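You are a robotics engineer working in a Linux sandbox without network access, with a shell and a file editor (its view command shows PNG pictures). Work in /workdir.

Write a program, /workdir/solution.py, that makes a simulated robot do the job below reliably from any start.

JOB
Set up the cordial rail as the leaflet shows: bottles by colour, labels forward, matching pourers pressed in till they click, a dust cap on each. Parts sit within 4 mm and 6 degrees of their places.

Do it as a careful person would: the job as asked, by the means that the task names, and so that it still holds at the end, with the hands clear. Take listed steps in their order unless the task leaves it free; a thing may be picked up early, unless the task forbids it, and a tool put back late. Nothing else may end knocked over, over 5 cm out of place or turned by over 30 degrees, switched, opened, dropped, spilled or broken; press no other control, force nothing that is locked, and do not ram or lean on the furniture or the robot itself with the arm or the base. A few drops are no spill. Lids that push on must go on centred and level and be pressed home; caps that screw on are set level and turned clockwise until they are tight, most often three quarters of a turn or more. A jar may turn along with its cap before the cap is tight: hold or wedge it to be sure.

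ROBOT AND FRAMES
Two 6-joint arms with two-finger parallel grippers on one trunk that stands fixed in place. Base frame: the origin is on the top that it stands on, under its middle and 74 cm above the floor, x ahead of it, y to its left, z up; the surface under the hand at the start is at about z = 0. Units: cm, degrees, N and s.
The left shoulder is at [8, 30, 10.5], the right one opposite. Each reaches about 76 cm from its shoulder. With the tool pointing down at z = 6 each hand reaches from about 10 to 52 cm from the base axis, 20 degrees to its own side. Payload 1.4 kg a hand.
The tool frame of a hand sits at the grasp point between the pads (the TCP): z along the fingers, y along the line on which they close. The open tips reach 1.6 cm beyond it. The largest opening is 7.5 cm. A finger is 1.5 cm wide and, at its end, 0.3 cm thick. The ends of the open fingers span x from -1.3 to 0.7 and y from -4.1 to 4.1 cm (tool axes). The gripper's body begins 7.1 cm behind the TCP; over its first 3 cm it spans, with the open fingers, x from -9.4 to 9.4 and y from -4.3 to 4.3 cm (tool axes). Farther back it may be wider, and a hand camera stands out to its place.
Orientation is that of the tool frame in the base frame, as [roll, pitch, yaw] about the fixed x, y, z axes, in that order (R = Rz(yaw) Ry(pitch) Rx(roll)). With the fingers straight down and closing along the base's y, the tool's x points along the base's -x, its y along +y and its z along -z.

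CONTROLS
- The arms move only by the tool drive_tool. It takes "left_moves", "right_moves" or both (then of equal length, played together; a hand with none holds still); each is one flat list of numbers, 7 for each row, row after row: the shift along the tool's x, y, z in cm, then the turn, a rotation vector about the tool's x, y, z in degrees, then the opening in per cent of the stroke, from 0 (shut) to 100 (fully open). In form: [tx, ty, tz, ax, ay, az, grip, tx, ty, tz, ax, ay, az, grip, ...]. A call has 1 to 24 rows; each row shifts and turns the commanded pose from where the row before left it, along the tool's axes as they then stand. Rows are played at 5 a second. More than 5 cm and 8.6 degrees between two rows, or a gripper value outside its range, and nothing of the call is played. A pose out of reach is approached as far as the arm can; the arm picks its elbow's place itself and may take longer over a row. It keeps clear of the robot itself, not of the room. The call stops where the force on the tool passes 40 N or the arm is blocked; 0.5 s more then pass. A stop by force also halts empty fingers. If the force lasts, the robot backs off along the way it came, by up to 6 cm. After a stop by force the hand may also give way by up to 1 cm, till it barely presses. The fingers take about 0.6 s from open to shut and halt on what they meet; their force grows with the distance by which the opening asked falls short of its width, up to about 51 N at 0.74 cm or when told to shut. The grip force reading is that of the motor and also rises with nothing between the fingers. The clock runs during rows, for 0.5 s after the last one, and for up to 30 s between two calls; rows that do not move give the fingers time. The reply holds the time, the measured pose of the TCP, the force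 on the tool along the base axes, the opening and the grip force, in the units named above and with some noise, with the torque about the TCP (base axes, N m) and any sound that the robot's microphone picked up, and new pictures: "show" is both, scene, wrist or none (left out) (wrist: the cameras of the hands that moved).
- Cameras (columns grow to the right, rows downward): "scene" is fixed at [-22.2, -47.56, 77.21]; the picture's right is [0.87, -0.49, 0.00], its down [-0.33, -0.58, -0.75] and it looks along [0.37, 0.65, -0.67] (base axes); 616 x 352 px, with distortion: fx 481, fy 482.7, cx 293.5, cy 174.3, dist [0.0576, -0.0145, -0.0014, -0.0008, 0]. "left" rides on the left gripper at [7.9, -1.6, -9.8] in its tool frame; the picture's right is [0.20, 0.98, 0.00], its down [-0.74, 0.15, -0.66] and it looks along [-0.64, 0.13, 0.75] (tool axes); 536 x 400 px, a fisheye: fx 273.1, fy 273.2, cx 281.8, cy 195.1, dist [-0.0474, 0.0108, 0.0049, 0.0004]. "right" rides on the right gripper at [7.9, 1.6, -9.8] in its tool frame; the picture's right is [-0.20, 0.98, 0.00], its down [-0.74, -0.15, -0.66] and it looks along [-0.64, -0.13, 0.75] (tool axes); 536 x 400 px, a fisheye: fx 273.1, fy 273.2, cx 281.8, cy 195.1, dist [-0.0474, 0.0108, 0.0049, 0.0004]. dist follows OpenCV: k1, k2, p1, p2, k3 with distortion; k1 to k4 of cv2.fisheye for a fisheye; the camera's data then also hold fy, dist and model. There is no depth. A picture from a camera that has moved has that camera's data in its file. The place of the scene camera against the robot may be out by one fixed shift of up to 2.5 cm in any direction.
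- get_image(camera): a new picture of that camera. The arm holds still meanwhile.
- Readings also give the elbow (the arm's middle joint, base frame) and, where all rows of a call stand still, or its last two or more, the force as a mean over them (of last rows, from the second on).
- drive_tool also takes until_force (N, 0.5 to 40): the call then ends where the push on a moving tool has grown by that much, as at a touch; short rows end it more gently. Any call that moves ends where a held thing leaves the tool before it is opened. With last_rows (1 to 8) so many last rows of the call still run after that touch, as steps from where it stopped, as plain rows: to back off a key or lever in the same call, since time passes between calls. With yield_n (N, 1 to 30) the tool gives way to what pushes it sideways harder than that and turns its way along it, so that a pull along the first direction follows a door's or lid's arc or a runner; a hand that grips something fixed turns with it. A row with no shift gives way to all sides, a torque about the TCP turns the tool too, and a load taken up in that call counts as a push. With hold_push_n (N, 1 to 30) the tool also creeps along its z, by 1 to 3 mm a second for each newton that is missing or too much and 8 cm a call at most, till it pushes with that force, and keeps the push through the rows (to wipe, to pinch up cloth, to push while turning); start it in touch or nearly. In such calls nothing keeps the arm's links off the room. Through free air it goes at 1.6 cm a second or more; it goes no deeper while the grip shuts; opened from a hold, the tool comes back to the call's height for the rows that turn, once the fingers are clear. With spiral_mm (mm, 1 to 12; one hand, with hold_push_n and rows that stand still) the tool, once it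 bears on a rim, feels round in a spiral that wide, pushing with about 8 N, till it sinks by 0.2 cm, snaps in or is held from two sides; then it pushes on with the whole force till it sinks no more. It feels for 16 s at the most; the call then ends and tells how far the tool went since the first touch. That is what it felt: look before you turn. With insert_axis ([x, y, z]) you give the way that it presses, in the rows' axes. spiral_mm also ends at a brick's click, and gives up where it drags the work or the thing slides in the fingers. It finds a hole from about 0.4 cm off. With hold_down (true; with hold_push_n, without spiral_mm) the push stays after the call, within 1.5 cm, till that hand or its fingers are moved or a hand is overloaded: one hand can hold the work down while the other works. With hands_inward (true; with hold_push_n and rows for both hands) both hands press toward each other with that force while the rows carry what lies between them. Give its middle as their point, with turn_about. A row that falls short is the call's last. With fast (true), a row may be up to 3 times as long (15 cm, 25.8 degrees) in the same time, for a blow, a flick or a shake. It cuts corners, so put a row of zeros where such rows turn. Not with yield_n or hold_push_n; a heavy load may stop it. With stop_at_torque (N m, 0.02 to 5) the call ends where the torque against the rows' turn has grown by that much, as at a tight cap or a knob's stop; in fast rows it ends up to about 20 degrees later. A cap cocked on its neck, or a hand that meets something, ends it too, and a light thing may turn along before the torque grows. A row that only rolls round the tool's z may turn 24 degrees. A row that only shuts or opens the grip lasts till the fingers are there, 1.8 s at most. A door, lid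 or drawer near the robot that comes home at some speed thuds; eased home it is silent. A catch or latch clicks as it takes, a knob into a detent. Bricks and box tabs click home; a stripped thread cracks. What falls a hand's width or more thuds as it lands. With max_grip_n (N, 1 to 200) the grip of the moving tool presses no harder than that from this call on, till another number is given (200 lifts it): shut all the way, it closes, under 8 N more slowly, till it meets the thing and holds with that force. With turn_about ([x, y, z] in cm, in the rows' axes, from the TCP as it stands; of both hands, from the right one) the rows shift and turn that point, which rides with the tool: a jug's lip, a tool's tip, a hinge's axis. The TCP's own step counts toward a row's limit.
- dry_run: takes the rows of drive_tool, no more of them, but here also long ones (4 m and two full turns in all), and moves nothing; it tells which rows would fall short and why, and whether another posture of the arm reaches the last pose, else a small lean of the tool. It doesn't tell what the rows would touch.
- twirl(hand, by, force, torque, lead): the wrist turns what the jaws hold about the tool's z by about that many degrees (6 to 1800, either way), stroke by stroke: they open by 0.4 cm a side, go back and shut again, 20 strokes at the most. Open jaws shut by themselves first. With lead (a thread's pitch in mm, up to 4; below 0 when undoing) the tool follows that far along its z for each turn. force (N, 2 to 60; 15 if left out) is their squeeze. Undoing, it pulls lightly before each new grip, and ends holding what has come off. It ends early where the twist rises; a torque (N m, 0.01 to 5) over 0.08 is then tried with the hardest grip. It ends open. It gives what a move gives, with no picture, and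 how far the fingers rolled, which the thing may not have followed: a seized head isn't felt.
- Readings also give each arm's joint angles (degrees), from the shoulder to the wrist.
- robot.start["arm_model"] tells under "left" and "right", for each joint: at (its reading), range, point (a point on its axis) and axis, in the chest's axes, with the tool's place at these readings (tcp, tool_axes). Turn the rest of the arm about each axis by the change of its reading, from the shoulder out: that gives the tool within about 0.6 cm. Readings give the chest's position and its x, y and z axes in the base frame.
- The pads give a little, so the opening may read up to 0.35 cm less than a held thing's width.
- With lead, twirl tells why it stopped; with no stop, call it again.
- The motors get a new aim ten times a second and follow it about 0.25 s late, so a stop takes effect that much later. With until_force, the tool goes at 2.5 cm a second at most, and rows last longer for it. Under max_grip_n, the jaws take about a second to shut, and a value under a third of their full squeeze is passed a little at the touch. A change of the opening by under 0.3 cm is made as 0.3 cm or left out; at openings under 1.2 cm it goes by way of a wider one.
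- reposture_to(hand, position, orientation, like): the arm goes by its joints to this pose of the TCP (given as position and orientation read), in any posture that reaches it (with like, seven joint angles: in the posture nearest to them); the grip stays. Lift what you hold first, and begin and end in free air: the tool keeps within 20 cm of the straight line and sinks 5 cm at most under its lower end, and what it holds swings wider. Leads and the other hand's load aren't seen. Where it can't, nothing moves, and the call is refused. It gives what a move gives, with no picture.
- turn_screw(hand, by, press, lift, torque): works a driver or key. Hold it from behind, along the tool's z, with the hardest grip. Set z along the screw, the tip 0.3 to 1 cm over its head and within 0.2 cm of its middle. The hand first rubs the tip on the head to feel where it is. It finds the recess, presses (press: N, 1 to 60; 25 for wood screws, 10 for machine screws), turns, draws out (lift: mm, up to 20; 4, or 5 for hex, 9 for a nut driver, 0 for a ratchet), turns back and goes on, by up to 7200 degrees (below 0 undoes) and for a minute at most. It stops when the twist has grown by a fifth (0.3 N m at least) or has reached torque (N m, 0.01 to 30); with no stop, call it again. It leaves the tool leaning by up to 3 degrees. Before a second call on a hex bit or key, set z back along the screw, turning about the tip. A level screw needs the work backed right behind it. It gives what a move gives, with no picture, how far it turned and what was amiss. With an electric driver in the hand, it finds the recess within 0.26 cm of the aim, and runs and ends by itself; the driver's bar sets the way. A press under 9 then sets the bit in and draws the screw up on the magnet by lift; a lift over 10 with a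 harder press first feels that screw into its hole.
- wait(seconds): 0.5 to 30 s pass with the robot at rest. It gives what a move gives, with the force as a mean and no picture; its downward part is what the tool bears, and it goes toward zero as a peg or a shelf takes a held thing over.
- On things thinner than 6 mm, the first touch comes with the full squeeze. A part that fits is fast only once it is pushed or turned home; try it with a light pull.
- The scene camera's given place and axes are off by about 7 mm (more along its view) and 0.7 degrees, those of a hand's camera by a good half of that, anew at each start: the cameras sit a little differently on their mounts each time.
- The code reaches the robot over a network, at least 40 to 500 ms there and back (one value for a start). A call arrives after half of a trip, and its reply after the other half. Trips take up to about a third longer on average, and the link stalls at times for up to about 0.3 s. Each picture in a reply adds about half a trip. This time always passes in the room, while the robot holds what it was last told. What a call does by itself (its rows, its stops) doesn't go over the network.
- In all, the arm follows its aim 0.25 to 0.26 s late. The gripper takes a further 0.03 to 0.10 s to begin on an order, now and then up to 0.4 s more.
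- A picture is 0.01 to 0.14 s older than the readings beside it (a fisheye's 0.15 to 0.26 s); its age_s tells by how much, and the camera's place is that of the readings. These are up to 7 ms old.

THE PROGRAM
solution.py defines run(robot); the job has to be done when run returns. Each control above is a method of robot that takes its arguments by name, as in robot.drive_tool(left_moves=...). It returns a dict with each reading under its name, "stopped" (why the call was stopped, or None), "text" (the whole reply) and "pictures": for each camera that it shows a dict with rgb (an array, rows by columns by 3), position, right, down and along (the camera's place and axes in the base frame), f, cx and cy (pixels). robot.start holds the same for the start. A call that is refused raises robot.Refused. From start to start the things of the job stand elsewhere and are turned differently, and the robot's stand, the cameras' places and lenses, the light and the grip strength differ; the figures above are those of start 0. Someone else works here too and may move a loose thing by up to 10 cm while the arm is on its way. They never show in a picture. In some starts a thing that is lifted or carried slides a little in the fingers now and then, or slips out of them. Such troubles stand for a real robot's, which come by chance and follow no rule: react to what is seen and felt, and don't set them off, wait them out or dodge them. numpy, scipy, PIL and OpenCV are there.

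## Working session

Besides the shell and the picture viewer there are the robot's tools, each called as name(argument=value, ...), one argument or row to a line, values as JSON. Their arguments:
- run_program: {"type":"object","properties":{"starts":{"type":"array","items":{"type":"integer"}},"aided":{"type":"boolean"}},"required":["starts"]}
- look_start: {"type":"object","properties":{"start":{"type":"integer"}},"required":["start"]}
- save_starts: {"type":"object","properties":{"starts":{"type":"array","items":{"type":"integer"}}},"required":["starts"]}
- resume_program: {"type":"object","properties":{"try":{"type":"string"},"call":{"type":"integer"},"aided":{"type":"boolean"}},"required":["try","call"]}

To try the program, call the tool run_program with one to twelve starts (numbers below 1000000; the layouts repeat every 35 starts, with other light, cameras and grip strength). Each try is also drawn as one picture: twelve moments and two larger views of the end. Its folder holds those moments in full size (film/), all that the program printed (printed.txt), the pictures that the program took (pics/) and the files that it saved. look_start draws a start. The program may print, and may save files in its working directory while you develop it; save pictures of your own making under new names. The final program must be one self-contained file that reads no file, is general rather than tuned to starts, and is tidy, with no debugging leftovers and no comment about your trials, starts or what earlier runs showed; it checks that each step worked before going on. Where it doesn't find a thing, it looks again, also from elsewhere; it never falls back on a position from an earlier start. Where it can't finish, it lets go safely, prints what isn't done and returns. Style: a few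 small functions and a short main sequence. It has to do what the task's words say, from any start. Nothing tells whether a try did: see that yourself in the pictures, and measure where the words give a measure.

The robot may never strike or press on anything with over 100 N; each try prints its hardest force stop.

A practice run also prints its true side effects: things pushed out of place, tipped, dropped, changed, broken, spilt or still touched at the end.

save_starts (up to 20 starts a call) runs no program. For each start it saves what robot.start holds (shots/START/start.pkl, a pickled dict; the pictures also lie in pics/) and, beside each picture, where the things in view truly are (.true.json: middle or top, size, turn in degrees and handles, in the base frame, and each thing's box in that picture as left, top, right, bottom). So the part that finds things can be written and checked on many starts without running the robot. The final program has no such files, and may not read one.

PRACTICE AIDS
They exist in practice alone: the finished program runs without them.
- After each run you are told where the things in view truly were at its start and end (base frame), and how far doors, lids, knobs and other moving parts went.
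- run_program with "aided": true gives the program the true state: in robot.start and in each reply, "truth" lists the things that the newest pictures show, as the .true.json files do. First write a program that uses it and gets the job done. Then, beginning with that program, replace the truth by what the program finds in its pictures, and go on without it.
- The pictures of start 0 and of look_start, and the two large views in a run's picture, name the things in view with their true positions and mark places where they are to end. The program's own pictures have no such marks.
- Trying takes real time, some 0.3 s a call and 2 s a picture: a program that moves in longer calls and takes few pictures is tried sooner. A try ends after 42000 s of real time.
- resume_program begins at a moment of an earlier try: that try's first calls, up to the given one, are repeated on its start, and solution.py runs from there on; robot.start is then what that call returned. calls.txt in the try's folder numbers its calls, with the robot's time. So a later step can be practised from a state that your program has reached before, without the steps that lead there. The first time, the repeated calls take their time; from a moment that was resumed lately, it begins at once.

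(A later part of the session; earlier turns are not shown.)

```bash
cd /workdir && ls && wc -l p/*.py && cat p/g_choose.py
```

```text
anch.py
balls.py
benches.py
blk.py
c.py
cal0.py
captilt.py
chk.py
cl.py
dev.py
dump.py
e1.py
e2.py
e3.py
e4.py
e5.py
ed.py
endt.py
ex.py
exall.py
expo.py
fin.py
final.py
fit2.py
fitk.py
gs.py
hu.py
ins.py
lab.py
lay.pkl
lay.py
lb.py
lead.py
marg.py
mk.sh
mont.py
msgs.py
n.py
ov.py
p
p_ctx5
p_ctx6
p_ctx7
p_ctx8
p_ctx9
pics
raildim.py
rel.py
runs
sb.py
sfm.py
short.py
shots
sim.py
solution.py
src
st.py
start0
stock2.py
stock3.py
t110.py
t111.py
t112.py
t113.py
t114.py
t115.py
t116.py
t117.py
t118.py
t119.py
t120.py
tilts.py
tmp
tools.py
top.py
tx.py
v.py
w.py
why.py
yawt.py
   202 p/a_geom.py
   185 p/b_arm.py
   149 p/c_view.py
   254 p/d_see.py
   190 p/e_find.py
   206 p/f_move.py
   230 p/g_choose.py
   227 p/h_handle.py
   262 p/i_main.py
    12 p/x_caps.py
    21 p/x_dry.py
    21 p/x_fric.py
    11 p/x_run.py
     6 p/x_survey.py
    60 p/x_tap.py
  2036 total


# ---------------------------------------------------------------- choosing a grasp

SPINS = np.arange(0, 360, 10)


@dataclass
class Grip:
    """How a thing is held: a height on its axis meets a point (x, z) of the pads."""
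    height: float
    pad: tuple
    width: float
    opening: float
    leans: tuple = range(-130, 131, 10)  # of the tool off the thing's axis, about its own y or x
    about: int = Y
    force: float = 40.0
    cost: float = 0.0
    for_seat: bool = True
    skew: float = 0.0                    # of the open fingers about the tool's z; they turn the thing as they shut
    aside: float = 0.0                   # of the open fingers along the tool's y; they centre the thing as they shut
    brush: float = 0.0                   # how much nearer than usual they may come to other things

    def holds(self):
        """Poses of the tool in the thing's frame, by their lean and their spin about its axis."""
        leans = turn(self.about, 180 - np.array(self.leans))[:, None] @ turn(Z, self.skew)
        return turn(Z, SPINS) @ shift(z=self.height) @ leans @ shift(-self.pad[0], self.aside, -self.pad[1])


GRIPS = {"bottle": (Grip(8.8, (-0.3, 0.5), 5.2, 7.0, (*range(-130, -29, 10), *range(30, 131, 10))),
                    Grip(15.3, (-0.3, 0.6), 2.65, 4.6, cost=2.5)),
         "pourer": (Grip(4.3, (-0.15, 0.8), 0.9, 2.6, range(-50, 101, 10)),
                    Grip(4.3, (-0.15, 0.8), 0.9, 1.8, range(-50, 101, 10), cost=1.5),
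                    Grip(6.0, (-0.15, 0.9), 0.7, 1.7, range(-100, 121, 10), cost=3),
                    Grip(2.5, (-0.2, 0.8), 2.9, 4.5, for_seat=False),
                    Grip(1.0, (-0.15, 0.8), 1.7, 3.2, range(-220, -89, 10), cost=1, for_seat=False)),
         "cap": (Grip(3.7, (-0.15, 1.05), 1.7, 3.6, force=4),
                 Grip(4.2, (-0.15, 1.05), 1.7, 2.7, force=4, cost=1.5),
                 Grip(1.3, (-0.15, 1.05), 1.7, 3.0, force=4, cost=1.5, for_seat=False),
                 Grip(2.6, (-0.1, 1.2), 5.2, 6.6, (-90, 90), about=X, force=4, cost=2, for_seat=False))}
SEAT_GRIPS = {"bottle": Grip(14.8, (-0.2, 0.8), 2.7, 4.6, range(40, 111, 10)),
              "pourer": Grip(4.2, (-0.15, 0.8), 0.9, 2.6, range(-50, 101, 10)),
              "cap": Grip(3.2, (-0.2, 0.6), 1.7, 3.6, force=22)}
# How far above its seat a thing starts to bind, and how hard it is pressed home.
BINDS, PRESS_FORCES = {"bottle": 0.0, "pourer": 0.3, "cap": 1.0}, {"pourer": 33, "cap": 27}
LIFTS = {"bottle": shift(z=4.6), "pourer": shift(z=4.0), "cap": shift(z=5.8)}
BACK, BOTTLE_WEIGHT = shift(z=-5), 3.4


@dataclass
class Place:
    """Where a thing goes: in or on a seat whose rim it meets so far above, or else on the table."""
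    offset: np.ndarray = field(compare=False)
    seat: Thing = None
    entry: float = field(default=0.0, compare=False)
    colour: int = DARK
    cost: float = 0.0

    @property
    def pose(self):
        return level(self.seat.pose @ self.offset) if self.seat else self.offset


@dataclass
class Move:
    cost: float
    arm: Arm
    thing: Thing
    grip: Grip
    hold: np.ndarray
    place: Place = None


def awkwardness(arm, thing, grip, tools, solids):
    """How bad each pose of the tool is for taking a thing up or setting it down; infinite if it can't be done."""
    lifts = grip not in SEAT_GRIPS.values()
    there, back, above = (joints_for(arm.base, stage) for stage in (tools, tools @ BACK, LIFTS[thing.kind] @ tools if lifts else tools))
    leeway = np.min([arm.leeway(joints) for joints in (there, back, above)], 0)
    room = np.where((leeway > 0) & (np.abs(tools[..., Z, Y]) < 0.52) & (np.abs(there - back).max(-1) < 40), 9.0, -9)
    way_in = [(there + part * (back - there), grip.opening, 0.3 * part) for part in (0, 1, 0.3, 0.6)]
    for joints, gap, spare in way_in + lifts * [(above, grip.width, 0.3)]:
        free = room > 0.15
        room[free] = np.minimum(room[free], clearance(arm, joints[free], solids, gap, floor=grip.brush - 0.6) + grip.brush - spare)
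    cost = (1 + room / 2) / room ** 2 + (30 + 5 * leeway) / leeway ** 2
    cost += 4 * tools[..., Z, Y] ** 2 + (there[..., 4] / 70) ** 2 + (there[..., 5] / 150) ** 2
    for mishap in arm.mishaps:
        cost += 2.5 * np.exp(-(((tools - mishap) / (0.6, 0.6, 0.6, 10)) ** 2).sum((-1, -2)))
    return np.where(room > 0.15, cost, np.inf)


def hold_costs(bench, thing, pose, solids, seated=False, grips=None):
    """The cost of holding a thing at a pose, by arm, by grip and lean, and by spin."""
    def costs(arm, grip):
        tools, leans = pose @ grip.holds(), np.array(grip.leans)[:, None]
        cost = awkwardness(arm, thing, grip, tools, solids) + ((np.abs(leans) - 30) / 80) ** 2 + grip.cost / 2
        if thing.kind == "bottle":
            cost += ((np.abs(leans) - 30) / 46) ** 2 + (grip.height - 8.8) * norm(pose[:2, Z]) ** 2
        if seated:
            cost += np.where(grip.for_seat & (0 <= leans) & (leans <= 110), strain(arm, thing, tools).clip(0, 10) / 5, np.inf)
        return cost

    return np.array([np.vstack([costs(arm, grip) for grip in grips or GRIPS[thing.kind]]) for arm in bench.arms])


def label_costs(thing, spins):
    """The cost of setting a thing down turned away from where its label belongs."""
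    return (thing.kind == "bottle") * (wrap(spins) != 0) * (3 + np.abs(wrap(spins)) / 40) * (1 + thing.moves)


def label_unseen(thing):
    """For each spin of a hold, whether the hand's camera would see no edge of the thing's label."""
    return (thing.kind == "bottle") * (np.abs(np.abs(wrap(SPINS + 180)) - LABEL_HALF) > 45)


def spare_places(bench, thing, slacks=(0,)):
    """Free places on the table: a pourer lies there, a cap or a fallen bottle may; with slack, raised and aslant."""
    radius, solids = max(part[2] for part in BULK[thing.kind]), obstacles(bench, thing)
    may_lie = {"bottle": 0.5 * (not thing.upright), "pourer": 1, "cap": 0.5}[thing.kind]
    for x, y, yaw, slant, chance in RANDOM.uniform((8, -1, 0, -1, 0), (55, 1, 360, 1, 1), (1500, 5)):
        point, slack = np.array([x, 35 * (y + y ** 3), 1]), RANDOM.choice(slacks)
        if on_table(bench.fixtures["rail"], point, 8) and (room := min(solid.distance(point) for solid in solids)) > 6.5:
            pose, cost = shift(*point[:2], slack) @ turn(Z, yaw), 8 * slack + 2 * abs(y) + 20 / room
            lying = turn(Y, 90 + 65 * slant * min(slack, 1)) @ shift(z=-thing.length / 2)
            if chance > may_lie:
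                yield Place(pose, cost=cost)
            elif room > thing.length / 2 + 2:
                yield Place(pose @ shift(z=radius + abs(lying[Z, 3])) @ lying, cost=cost + 15 * (thing.kind == "bottle"))


def cheapest(bench, thing, grips, costs, place=None):
    arm, row, spin = np.unravel_index(np.argmin(costs), np.shape(costs))
    grip, holds = [(grip, holds) for grip in grips for holds in grip.holds()][row]
    return Move(np.min(costs), bench.arms[arm], thing, grip, holds[spin], place)


def makeshifts(thing):
    """Further grips for a light thing that is hard to get at, cheapest first: off centre, askew, brushing past things."""
    for cost, skew, brush in ((2, 0, 0), (7, 20, 0), (9, 0, 0.3), (13, 40, 0), (20, 0, 0.7), (25, 20, 0.7)):
        if thing.kind != "bottle" and not (skew and thing.upright):
            yield cost, [replace(grip, cost=grip.cost + 2 * cost, opening=grip.opening + skew / 45, brush=brush, skew=side * skew,
                                 aside=0 if skew else side * min(0.6, (grip.opening - grip.width) / 2 - 0.15))
                         for grip, side in product(GRIPS[thing.kind], (-1, 1))]


def plan_take(bench, thing, solids):
    best = cheapest(bench, thing, GRIPS[thing.kind], hold_costs(bench, thing, thing.pose, solids))
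    for cost, grips in makeshifts(thing):
        if best.cost > cost + 5:
            makeshift = cheapest(bench, thing, grips, hold_costs(bench, thing, thing.pose, solids, grips=grips))
            best = min(best, makeshift, key=lambda move: move.cost)
    return best


def plan_move(bench, thing, place, detours=False):
    """The next move of a thing: to its place, or to a spare one where it can be taken anew."""
    solids = obstacles(bench, thing)
    take, give = hold_costs(bench, thing, thing.pose, solids), hold_costs(bench, thing, place.pose, solids, seated=True)
    onward = label_unseen(thing) + (give[..., None, :] + label_costs(thing, SPINS - SPINS[:, None])).min(-1)
    best = cheapest(bench, thing, GRIPS[thing.kind], take + onward, place)
    if not detours:
        return best
    for count, spare in enumerate(spare_places(bench, thing) if best.cost > take.min() + give.min() + 5 else ()):
        if count > (30 if best.cost < 25 else 90):
            break
        rest = hold_costs(bench, thing, spare.pose, solids)
        detour = cheapest(bench, thing, GRIPS[thing.kind], take + rest + (rest + onward).min() + 4 + 3 * thing.moves, spare)
        best = min(best, detour, key=lambda move: move.cost)
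    anyhow = plan_take(bench, thing, solids)
    return best if best.cost <= anyhow.cost + give.min() + 15 * (1 + thing.moves) else anyhow


def plan_clearing(bench, thing):
    """The move that takes away a loose thing which leaves no good hold on this one, if there is such a thing."""
    hemmed_in = plan_take(bench, thing, obstacles(bench, thing)).cost
    for other in bench.things if hemmed_in > 8 else ():
        if not other.place:
            move = plan_take(bench, other, obstacles(bench, other))
            if move.cost + plan_take(bench, thing, obstacles(bench, thing, other)).cost + 4 < hemmed_in:
                return move
    return None


def plugged_bottles(places):
    """The solids of bottles with their pourers in these places."""
    return [solid for place, (kind, z) in product(places, (("bottle", 0), ("pourer", PLUG_HEIGHT)))
            for solid in Thing(kind, place.pose @ shift(z=z)).solids()]


def cramped(bench, pockets):
    """The colours of the pockets where no hand could put a cap on once all bottles have their pourers."""
    solids = obstacles(bench) + plugged_bottles(pockets)
    caps = [Thing("cap", pocket.pose @ shift(z=PLUG_HEIGHT + CAP_HEIGHT), pocket.colour) for pocket in pockets]
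    return [cap.colour for cap in caps if hold_costs(bench, cap, cap.pose, solids, seated=True).min() > 25]


def boxed_in(bench, places):
    """A pourer or cap that would be hard to get at once bottles stand in these places, if there is one."""
    small = [thing for thing in bench.things if thing.kind != "bottle" and not thing.place]
    solids = obstacles(bench, *(thing for thing in bench.things if not thing.place))
    later = solids + plugged_bottles(places)
    for thing in small:
        if thing.tries < 3 and plan_take(bench, thing, later).cost >= max(8, plan_take(bench, thing, solids).cost + 4):
            return thing
    return None


def crowding(bench, kind, places):
    """How hard each of the places would be to get at with the others filled."""
    def cost(one):
        others = [solid for other in stand_ins if other is not one for solid in other.solids()]
        return -2 * np.log(np.exp(-hold_costs(bench, one, one.pose, solids + others, seated=True) / 2).sum() + 1e-6)

    solids = obstacles(bench, *(thing for thing in bench.things if thing.place in places))
    stand_ins = [Thing(kind, place.pose) for place in places]
    return [cost(one) for one in stand_ins]


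def strain(arm, thing, tools):
    """How hard it is on the soft joints to press a thing home with the tool at each pose; at 10 they near their limit."""
    joints = joints_for(arm.base, tools)
    bend = np.nan_to_num(spring(joints - arm.offsets, -PRESS_FORCES.get(thing.kind, 0)))
    return ((bend / 10) ** 4).sum(-1) + (2 - arm.leeway(joints + bend)).clip(0) * 3


def plan_in_seat(bench, thing):
    """The hold for pressing or turning a thing where it sits."""
    grip = SEAT_GRIPS[thing.kind]
    tools, blind = level(thing.pose) @ grip.holds(), np.array(grip.leans)[:, None] < 0
    costs = [awkwardness(arm, thing, grip, tools, obstacles(bench, thing)) + strain(arm, thing, tools) + 9 * blind for arm in bench.arms]
    return cheapest(bench, thing, [grip], np.add(costs, label_unseen(thing)), thing.place)
```

```bash
cd /workdir && cat p/h_handle.py
```

```text
# ---------------------------------------------------------------- taking, giving and pressing

PROBES = ((0, 0), (0, 0), (0, -0.25), (0, 0.25), (0.25, 0), (-0.25, 0))
IN_HAND = (0.4, 0.05, 0.4, 1, 3, 1)
LOOSE = {kind: (1, 1, 0.5, tilt, tilt, 5) for kind, tilt in zip(BULK, (0.8, 2.5, 3))}
SLIDES = [shift(x, 0, z) @ turn(Y, tilt) for x, z, tilt in product(*[np.linspace(-1.2, 1.2, 5)] * 2, range(-90, 91, 9))]
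SEEN = 0.33


def refit(thing, view, spread=None):
    """Measures a resting thing anew, as the hand that took the picture sees it; tells whether it is there."""
    bench, before = view.arm.bench, thing.pose
    solids = bench.solids(thing) + (view.arm.held.solids() if view.arm.held else [])
    earlier = [other for other in bench.views if other.number >= thing.since and other is not view]
    views = nearest_views(earlier, thing.middle, solids, 4) + [view]
    spread = (FLAT if thing.upright else LYING) if spread is None else spread
    share = (fit if thing.done else locate)(thing, views, spread, solids)[-1]
    note("refit", thing, view, share, likeness(thing, [view], solids))
    if share < (SEEN / 2 if thing.kind == "rail" else SEEN):
        thing.pose = before
    return thing.pose is not before


def refit_held(arm, views):
    """Measures how a thing sits in the fingers, in which it may have slid; a cap is oval in their squeeze."""
    def slid(slide):
        return replace(arm.held, pose=arm.tool @ slide @ arm.in_hand @ oval)

    def fitted(thing):
        if thing.kind == "bottle":
            locate(thing, views, (0.3, 0.3, 0.3, 1, 1, 8), solids, thing.pose @ shift(z=8))
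        return fit(thing, views, IN_HAND, solids, arm.tool), thing.pose @ inv(oval)

    if not holding(arm):
        raise Setback(f"the {arm.held.name} has slipped out")
    squeeze, closing = (arm.held.kind == "cap") * max(1 - arm.gap / 1.8, 0), turn(Z, angle_of(*arm.in_hand[Y, 1::-1]))
    oval, solids = closing @ np.diag((1 - squeeze, 1 + squeeze, 1, 1)) @ inv(closing), arm.bench.solids()
    shares, pose = fitted(slid(np.eye(4)))
    if shares.min() < 0.45:
        likely = sorted(map(slid, SLIDES), key=lambda thing: -likeness(thing, views, solids))[:8]
        shares, pose = max([(shares + 0.05, pose), *map(fitted, likely)], key=lambda pair: pair[0].sum())
        note("slid", replace(arm.held, pose=pose), views[-1], shares)
    arm.held.pose, arm.in_hand = pose, inv(arm.tool) @ pose
    for view in views:
        note("held" if view is views[-1] else "side", replace(arm.held, pose=pose @ oval), view, shares, arm.gap)
    return shares.mean() > SEEN


def holding(arm):
    return arm.held and abs(arm.gap - arm.held_by.width) < 0.25 + 0.15 * arm.held_by.width


def reach_for(move):
    """Brings the open fingers round a thing, measuring it twice on the way."""
    arm, thing, grip = move.arm, move.thing, move.grip
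    planned, point = (level(thing.pose) if thing.upright else thing.pose) @ move.hold, apply(thing.pose, grip.height * UP)[0]

    def measured():
        if not refit(thing, look(arm), LOOSE[thing.kind] if thing.place else None):
            thing.unsure, thing.since = not thing.place, arm.bench.looks
            raise Setback(f"the {thing.name} is not where it was")
        return shift(*apply(thing.pose, grip.height * UP)[0] - point) @ planned

    if move.cost == np.inf:
        raise Setback(f"no hand can get at the {thing.name}")
    arm.grip(grip.opening, grip.force)
    travel(arm, arm.solve(planned @ BACK), () if thing.place else (19, 12, 6))
    tool = measured()
    arm.creep(tool @ BACK, 1.0, 0.2)
    arm.slide(tool @ shift(z=-1))
    arm.creep(measured(), 0.4, 0.1)


def grasp(move):
    arm, thing, grip = move.arm, move.thing, move.grip
    arm.handled = thing
    reach_for(move)
    arm.grip(0, grip.force)
    note("gripped", thing, None, arm.gap)
    pivot = inv(arm.tool) @ thing.pose @ shift(z=grip.height)
    squared = nudge(np.r_[pivot[:3, 3] * (1, 0, 1), np.degrees(np.cross(pivot[:3, Z], pivot[:3, Z] * (1, 0, 1)))])
    arm.held, arm.held_by, arm.in_hand = thing, grip, squared @ shift(*-pivot[:3, 3]) @ pivot @ shift(z=-grip.height)
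    if not holding(arm):
        raise Setback(f"the {thing.name} is not between the fingers")
    if thing.kind == "bottle":
        arm.bear(BOTTLE_WEIGHT, arm.joints)


def carry(move):
    arm, thing = move.arm, move.thing
    grasp(move)
    thing.place, thing.moves, thing.clicked = None, thing.moves + 1, False
    arm.slide(LIFTS[thing.kind] @ arm.tool)
    refit_held(arm, [look(arm)])
    put(arm, move.place)


def trim(move):
    """Turns and centres a bottle in its pocket without lifting it out."""
    arm = move.arm
    grasp(move)
    look_at(arm.bench, [arm.held], [look(arm)])
    for _ in range(2):
        if measure(arm, move.place):
            arm.creep(shift(z=0.1) @ move.place.pose @ inv(arm.in_hand), 0.3, 0.08)
    let_go(arm)


def press(move):
    grasp(move)
    push_home(move.arm)
    let_go(move.arm)


def measure(arm, place):
    """Measures the held thing, and any seat for it, which the other hand sees from the side; tells whether that worked."""
    if not place.seat:
        return refit_held(arm, [look(arm)])
    side, own = look(arm.other), look(arm)
    side.open &= ~hand_pixels(arm.other.lens, inv(side.pose) @ arm.tool, arm.gap)
    refit(place.seat, own)
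    note("seat", place.seat, side)
    return refit_held(arm, [aligned(side, place.seat, arm.bench.solids(place.seat) + arm.held.solids()), own])


def hover(arm, places):
    """Brings the held thing over the handiest of the places; tells that place, and the thing's spin there."""
    thing, tools = arm.held, np.array([place.pose @ turn(Z, SPINS) @ inv(arm.in_hand) for place in places])
    costs = awkwardness(arm, thing, arm.held_by, tools, obstacles(arm.bench)) + strain(arm, thing, tools).clip(0, 10) / 5
    costs += label_costs(thing, SPINS) + [[place.cost] for place in places]
    if np.isinf(costs).all():
        raise Setback(f"the {thing.name} cannot be set down as it is held")
    best = np.unravel_index(costs.argmin(), costs.shape)
    place, spin = places[best[0]], turn(Z, SPINS[best[1]])
    travel(arm, arm.solve(LIFTS[thing.kind] @ tools[best]))
    if place.seat:
        look_at(arm.bench, [replace(thing, pose=place.pose @ spin), thing], [look(arm)])
    return place, spin


def lower(arm, place, aside):
    """Lines the held thing up over its place, so much aside, and lets it down; tells whether it went in."""
    def over(height):
        return shift(z=height) @ place.pose @ aside @ inv(arm.in_hand)

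    for height, tolerance in ((place.entry + 0.9, 0.2), (place.entry + 0.35, 0.08)) if place.seat else ((1.0, 0.3),):
        unseen = not measure(arm, place) and place.seat
        if unseen or norm(twist(inv(arm.tool) @ over(height))[3:]) > 15:
            return False
        arm.creep(over(height), 0.5, tolerance)
    bind = BINDS[arm.held.kind] if place.seat else 0
    for step in arm.line_to(over(bind), 0.35):
        arm.correct(step)
        if (arm.tool - step)[Z, 3] > 0.7:
            break
    seen = measure(arm, place)
    off = (arm.held.pose - place.pose)[:3, 3]
    note("down", arm.held, None, off, arm.lead)
    return not place.seat or (seen and off[Z] < bind + 0.9 and norm(off[:2]) < 0.7 and arm.held.pose[Z, Z] > 0.97)


def push_home(arm):
    """Presses the held thing straight down into its seat, harder and harder, till it clicks or gives way."""
    thing, start = arm.held, arm.joints
    sink = arm.solve(shift(z=-np.clip((thing.pose - thing.place.pose)[Z, 3], 0.2, 1.2)) @ arm.tool) - start
    arm.heading = np.sign(sink) * (np.abs(sink) > 0.2 * np.abs(sink).max())
    for force in range(3, PRESS_FORCES[thing.kind] + 1, 3):
        off = (thing.pose - thing.place.pose)[:3, 3]
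        enough = thing.clicked or (thing.kind == "cap" and np.abs(arm.aim - arm.motors).max() > 18.5)
        if holding(arm) and not enough and off[Z] > -1 and norm(off[:2]) < 1.3:
            arm.bear(-force, start + sink * min(1, force / 21))
    note("press", thing, None, arm.load, thing.clicked, off, arm.aim - arm.motors, arm.gap)


def put(arm, place=None):
    """Sets the held thing down at a place, or else wherever that is handy, presses it home in a seat, and lets go."""
    thing, places = arm.held, [place] if place else list(spare_places(arm.bench, arm.held, (0, 0, 0, 0.4, 0.7, 1, 2, 3)))
    for probe in PROBES:
        place, spin = hover(arm, places)
        if lower(arm, place, shift(*probe) @ spin):
            thing.place = place.seat and place
            if thing.place and thing.kind in PRESS_FORCES and strain(arm, thing, arm.tool) < 8:
                park(arm.other)
                arm.grip(0, SEAT_GRIPS[thing.kind].force)
                push_home(arm)
            return let_go(arm)
        arm.slide(shift(z=max(0.3, (LIFTS[thing.kind] @ place.pose - thing.pose)[Z, 3])) @ arm.tool)
    raise Setback(f"the {thing.name} does not go in")


def let_go(arm):
    park(arm.other)
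    arm.relax()
    thing, arm.held = arm.held, None
    thing.since = arm.bench.looks
    arm.grip(arm.held_by.opening, 10)
    refit(thing, look(arm), LOOSE[thing.kind])
    arm.slide(arm.tool @ BACK)


def recover(arm):
    """Frees a hand after a setback: it eases off, backs away, and puts what it still carries on the table."""
    thing, bench = arm.held, arm.bench
    if thing and (thing.place or not holding(arm)):
        arm.relax()
        arm.take_command()
        arm.held, thing.since = None, bench.looks
        if not thing.place:
            lose(bench, thing)
        arm.grip(max(arm.gap + 1.8, arm.held_by.opening), 10)
    solids = obstacles(bench) + limbs(arm.other, arm.other.joints)
    if clearance(arm, arm.joints[None], solids, arm.gap, arm.held, arm.in_hand) < 3:
        back_off(arm, solids)
    arm.take_command()
    if arm.held:
        put(arm)


def lose(bench, thing):
    """Takes a thing, and all that sat on it, to have fallen onto the table somewhere below."""
    thing.pose = shift(z=(not thing.upright) - thing.pose[Z, 3]) @ thing.pose
    thing.unsure, thing.place, thing.done = True, None, False
    for rider in bench.things:
        if rider.place and rider.place.seat is thing:
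            lose(bench, rider)
```

```bash
cd /workdir && cat p/i_main.py p/x_run.py; cat fin.py; cat mk.sh
```

```text
# ---------------------------------------------------------------- the job

SURVEY = (((-40, 103, 80, 0, -15), (95, 60, 25, -10, -45, -75)),
          ((-27, 100, 78, 25, -105), (-35, 10, 55, 100, 135)),
          ((-22, 92, 70, -28, 108), (75, 30, -15, -60)))
PARTS = [*product(("bottle", "pourer"), range(len(COLOURS)), (1,)), ("cap", DARK, len(COLOURS))]
SEATED = (0.15, 0.15, 0.4, 0.7, 0.7, 10)
TOLERANCES = {"bottle": (0.45, 0.6, 3.5), "pourer": (0.4, 0.4, 1), "cap": (0.4, 0.3, 1)}
MOST_TRIES, MOST_STEPS = 12, 80
TROUBLES = (Setback, ValueError, IndexError)  # the latter two arise where pictures give nothing to measure


def rise(arm):
    """Lifts the hand straight up over all that may stand on the table, tilting it outward as far as it must."""
    start, swing, path = arm.tool, turn(Z, arm.joints[0]), [arm.joints]
    for z in np.arange(start[Z, 3] + 1, 27):
        tools = swing @ turn(Y, -np.arange(60.0)) @ inv(swing) @ start
        tools[:, :3, 3] = *start[:2, 3], z
        joints = joints_for(arm.base, tools)
        path.append(joints[arm.leeway(joints).clip(None, 3).argmax()])
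    arm.follow(path, pace=2.0)
    arm.follow([np.r_[arm.joints[0], -30, 80, 60, 0, 0], mirrored(arm, PARKED)])
    arm.take_command()


def sweep(arm, aside):
    """Pictures of all the table round an arm, from above everything on it."""
    views = []
    for posture, swings in SURVEY:
        for swing in swings:
            arm.follow([mirrored(arm, (swing + aside, *posture))], pace=4.0)
            views.append(look(arm))
    arm.follow([mirrored(arm, PARKED)], pace=4.0)
    return views


def find_missing(bench, plan):
    for kind, colour, count in PARTS:
        count -= sum((thing.kind, thing.colour) == (kind, colour) for thing in bench.things)
        if count:
            found = find_things(plan, kind, colour, count, bench.fixtures, bench.solids())
            bench.things += [replace(thing, since=plan.views[0].number) for thing in found]


def take_stock(bench, aside):
    """Looks over the whole table, calibrates the arms on these pictures and finds everything in them."""
    for arm in bench.arms:
        rise(arm)
    for arm in bench.arms:
        arm.tip_pixels = find_fingertips(sweep(arm, aside))
    pairs = matches(bench.views)
    calibrate(bench.arms, bench.views, pairs)
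    for arm in bench.arms:
        arm.table_colour = table_colour([view for view in bench.views if view.arm is arm])
    plan = Plan(list(bench.views))
    rail = find_rail(plan)
    bench.fixtures = {"rail": rail, "holder": find_holder(plan), "leaflet": find_leaflet(rail, spots(bench.views, pairs))}
    bench.cramped = cramped(bench, places_for(bench, "bottle"))
    find_missing(bench, plan)
    if len(bench.things) < sum(count for *_, count in PARTS):
        search(bench)


def search(bench):
    """Looks over the whole table again, from other places, for what is missing or may have moved."""
    clear_hands(bench)
    bench.things = [thing for thing in bench.things if not thing.unsure]
    find_missing(bench, Plan([view for arm in bench.arms for view in sweep(arm, -RANDOM.uniform(5, 25))]))


def track_holder(bench, views):
    """Measures the holder anew if these pictures show it well, for it stands loose."""
    holder = bench.fixtures["holder"]
    seen = replace(holder, pose=shift(z=-holder.pose[Z, 3]) @ holder.pose)
    if fit(seen, views, FLAT, bench.solids(holder)).min() > 0.55:
        holder.pose = seen.pose


def examine(bench, thing):
    """Finds a loose thing anew, from nearby and from two sides."""
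    thing.unsure, views = True, []
    for _ in range(3):
        views.append(look_at(bench, [thing], views))
        plan, solids = Plan(views, thing.middle[:2], (16, 16)), bench.solids(thing)
        found = find_things(plan, thing.kind, thing.colour, 1, bench.fixtures, solids, [replace(thing)])
        note("examine", found[0] if found else thing, views[-1], len(found))
        if found:
            thing.pose = found[0].pose
        if found and len(views) > 1:
            if thing.kind == "cap" and not thing.upright:
                find_open_end(thing, views + [look_at(bench, [thing], [])], solids)
            thing.unsure, thing.since = False, views[0].number
            return track_holder(bench, views)
    search(bench)
    raise Setback(f"the {thing.name} had to be searched for")


def stack_of(bench, bottle):
    """A bottle and what has been put on it, from the bottom up."""
    return [thing for kind in BULK for thing in bench.things if thing.kind == kind and thing.base is bottle]


def misfit(thing):
    """How far a thing is from its place: sideways and upward in cm, and about its axis in degrees if it has a label."""
    off = thing.middle - replace(thing, pose=thing.place.pose).middle
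    return norm(off[:2]), off[Z], abs(twist(inv(thing.place.pose) @ thing.pose)[5]) * (thing.kind == "bottle")


def judge(bench, thing, views):
    """Measures a thing against its seat and marks whether it is as it should be; tells whether it is there at all."""
    seat, seated = thing.place.seat, replace(thing, pose=thing.place.pose @ shift(z=BINDS[thing.kind] / 2))
    share = locate(seated, [aligned(view, seat, bench.solids(seat)) for view in views], SEATED, bench.solids(thing)).mean()
    note("inspect", seated, views[-1], share, np.array(misfit(seated)), wrap(angle_of(seated.pose[Y, X], seated.pose[X, X]) + 90))
    tolerances = np.multiply(TOLERANCES[thing.kind], 1.4 if thing.done else 1)
    thing.done = share > 0.42 and np.less(misfit(seated), tolerances).all() and (thing.kind != "pourer" or thing.clicked)
    if share > 0.42:
        thing.pose = seated.pose
    return share > 0.42 or refit(thing, views[-1], LOOSE[thing.kind])


def inspect(bench, bottle):
    """Looks at a pocket from two sides, and again if something seems amiss, and judges the parts in it."""
    rail, stack, views = bench.fixtures["rail"], stack_of(bench, bottle), []
    for _ in range(2):
        for _ in range(2):
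            views.append(look_at(bench, stack, views))
        fit(rail, views, (1, 1, 0.3, 0.01, 0.01, 0.3), bench.solids(rail), bottle.place.pose)
        missing = [thing for thing in stack if not judge(bench, thing, views)]
        if all(thing.done for thing in stack):
            break
    for thing in missing:
        lose(bench, thing)


def places_for(bench, kind, colours=range(len(COLOURS))):
    """Where the things of a kind belong: bottles behind their tags, pourers in bottles of their colour, caps on pourers."""
    rail, seats = bench.fixtures["rail"], [thing for thing in bench.things if thing.place and thing.colour in colours]
    if kind == "bottle":
        return [Place(shift(0, POCKETS[rail.tags.index(colour)], POCKET_FLOOR) @ turn(Z, 180), rail, 3.0, colour) for colour in colours]
    if kind == "pourer":
        return [Place(shift(z=PLUG_HEIGHT), seat, 2.0, seat.colour) for seat in seats if seat.kind == "bottle"]
    return [Place(shift(z=CAP_HEIGHT), seat, 4.4) for seat in seats if seat.kind == "pourer"]


def first_of(bench, pairs, places):
    """Of pairs of a thing and a place, the one that is easiest now and would suffer most from waiting."""
    urgency = crowding(bench, pairs[0][0].kind, places)
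    return min(pairs, key=lambda pair: min(plan_move(bench, *pair).cost, 14) + 3 * pair[0].tries - urgency[places.index(pair[1])])


def bring_out(bench, thing, places):
    """Moves a thing to a free part of the table, where it waits for its turn, if a closer look bears out the need."""
    thing.tries += 1
    examine(bench, thing)
    if boxed_in(bench, places) is thing:
        move = plan_clearing(bench, thing) or plan_take(bench, thing, obstacles(bench, thing))
        note("move", move.thing, None, move.cost, move.arm.name, "h%g/s%g/a%.1f/b%g" % (move.grip.height, move.grip.skew, move.grip.aside, move.grip.brush), round(180 - angle_of(-move.hold[Z, X], move.hold[Z, Z]) % 360), "out")
        carry(move)


def advance(bench, kind, places):
    """Works on the thing that is easiest to bring to one of the places."""
    if any(arm.held for arm in bench.arms):
        clear_hands(bench)
    for thing in bench.things:
        if thing.unsure:
            examine(bench, thing)
    if kind == "bottle" and (thing := boxed_in(bench, places)):
        return bring_out(bench, thing, places)
    pairs = ([(thing, thing.place) for thing in bench.things if thing.place in places]
             or [(thing, place) for thing, place in product(bench.things, places)
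                 if (thing.kind, thing.colour, thing.place) == (kind, place.colour, None)])
    if not pairs:
        bench.tries += places
        return search(bench)
    thing, place = first_of(bench, pairs, places)
    thing.tries += 1
    bench.tries.append(place)
    aside, high, turned = misfit(thing) if thing.place else (np.inf,) * 3
    if not thing.place:
        examine(bench, thing)
    if kind != "bottle" and aside < 0.8:
        press(plan_in_seat(bench, thing))
    elif len(stack_of(bench, thing)) > 1:
        trim(plan_in_seat(bench, thing))
    else:
        move = plan_clearing(bench, thing) or plan_move(bench, thing, place, detours=turned > 15)
        note("move", move.thing, None, move.cost, move.arm.name, "h%g/s%g/a%.1f/b%g" % (move.grip.height, move.grip.skew, move.grip.aside, move.grip.brush), round(180 - angle_of(-move.hold[Z, X], move.hold[Z, Z]) % 360), move.place is place)
        (trim if move.place and high < 1 and turned < 15 else carry)(move)


def next_places(bench):
    """The kind of thing whose turn it is in the leaflet's order, and its places that are not right yet.

    A pocket that its neighbours would put out of reach is finished before the others are begun.
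    """
    filled = [thing.place for thing in bench.things if thing.done]
    for colours, kind in product((bench.cramped, range(len(COLOURS))), BULK):
        if places := [place for place in places_for(bench, kind, colours) if place not in filled and bench.tries.count(place) < MOST_TRIES]:
            return kind, places
    return None


def review(bench, places):
    """Inspects the pockets in which one of these places is filled."""
    for thing in bench.things:
        if thing.place in places:
            attempt(inspect, bench, thing.base)


def undone(bench):
    """The parts that are not as the leaflet shows."""
    done = [(thing.base.colour, thing.kind) for thing in bench.things if thing.done]
    return [f"the {kind} of the {name} cordial" for (colour, name), kind in product(enumerate(COLOURS), BULK) if (colour, kind) not in done]


def clear_hands(bench):
    for arm in sorted(bench.arms, key=lambda arm: not arm.held):
        if arm.held:
            put(arm)
        park(arm)


def attempt(step, bench, *arguments):
    """Takes a step; if it meets with a setback, the hands are freed for the next."""
    try:
        step(bench, *arguments)
    except TROUBLES as setback:
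        print(f"Setback: {setback}")
        note("setback", None, None, str(setback))
        bench.busy.mishaps.append(bench.busy.tool)
        for arms in [*permutations((bench.busy, bench.busy.other))] * 3:
            try:
                for arm in arms:
                    recover(arm)
                return
            except TROUBLES as further:
                print(f"While freeing the hands: {further}")


def run(robot):
    bench = Bench(robot)
    for aside in (0, -12, -24):
        if not bench.fixtures:
            attempt(take_stock, bench, aside)
    work(bench)


def work(bench):
    for _ in range(MOST_STEPS):
        if not (task := bench.fixtures and next_places(bench)):
            break
        state(bench, task[0])
        kind, places = task
        attempt(advance, bench, kind, places)
        review(bench, places)
        if not next_places(bench):
            review(bench, places_for(bench, "bottle"))
    attempt(clear_hands, bench)
    print("Not done: " + ", ".join(undone(bench)) if undone(bench) else "The rail is set up.")
import builtins,collections
SAID=collections.Counter()
def print(s): SAID[s.replace('Setback: ','').replace('; the commanded pose is now the measured one','')]+=1
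def run(robot):
    robot=Tap(robot); bench=resumed(robot,*RESUME) if RESUME else Bench(robot)
    try:
        for aside in (0,-12,-24):
            if not bench.fixtures: attempt(take_stock,bench,aside); state(bench,'stock')
        work(bench)
    except Exception: print(traceback.format_exc()[-600:])
    finally: builtins.print(' | '.join(f'{k} x{n}' if n>1 else k for k,n in SAID.items())); state(bench,'end'); save(bench)
# builds the final, self-contained solution.py from p/a..i (strips practice notes)
import glob,re,ast,collections
s=''.join(open(f).read() for f in sorted(glob.glob('/workdir/p/[a-j]_*.py')))
s=re.sub(r' +for view in views:\n +note\(.*\n','',s)
s=re.sub(r'(?m)^ +(note|state)\(.*\n','',s)
a='    work(bench)\n\n\ndef work(bench):\n'; assert a in s; s=s.replace(a,'')
T=ast.parse(s); assert not re.search(r'\b(note|state|TAP|pickle|truth|open)\(',s)
loads=collections.Counter([n.id for n in ast.walk(T) if isinstance(n,ast.Name) and isinstance(n.ctx,ast.Load)]+[n.attr for n in ast.walk(T) if isinstance(n,ast.Attribute) and isinstance(n.ctx,ast.Load)])
for n in ast.walk(T):
    if isinstance(n,(ast.FunctionDef,ast.ClassDef)) and not loads[n.name] and n.name not in('run','__init__'): print('unused def',n.name)
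    if isinstance(n,ast.alias) and not loads[n.asname or n.name]: print('unused import',n.name)
    if isinstance(n,ast.Attribute) and isinstance(n.ctx,ast.Store) and not loads[n.attr]: print('unused attr',n.attr)
    if isinstance(n,ast.Name) and isinstance(n.ctx,ast.Store) and not loads[n.id] and n.id!='_': print('unused name',n.id)
    if isinstance(n,ast.FunctionDef):
        L={m.id for m in ast.walk(n) if isinstance(m,ast.Name) and isinstance(m.ctx,ast.Load)}
        for x in {m.id for m in ast.walk(n) if isinstance(m,ast.Name) and isinstance(m.ctx,ast.Store)}|{a.arg for a in n.args.args}:
            if x not in L and x not in('_','self'): print('unused local',n.name,x)
open('/workdir/solution.py','w').write(s); open('/workdir/final.py','w').write(s)
print(len(s.split('\n')),'lines; longest',max(map(len,s.split('\n'))))
#!/bin/bash
# mk.sh [run state] -> practice build
cd /workdir; cat p/[a-j]_*.py p/x_tap.py p/${X:-x_run}.py > solution.py
if [ -n "$1" ]; then echo "RESUME=('$1',$2)" >> solution.py; python3 -c "
import pickle;S=pickle.load(open('runs/$1/log.pkl','rb'))[2][$2];print('resume call',S['call'],S['tag'])"; else echo "RESUME=None" >> solution.py; fi
python3 -c "import ast;ast.parse(open('solution.py').read())"
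```

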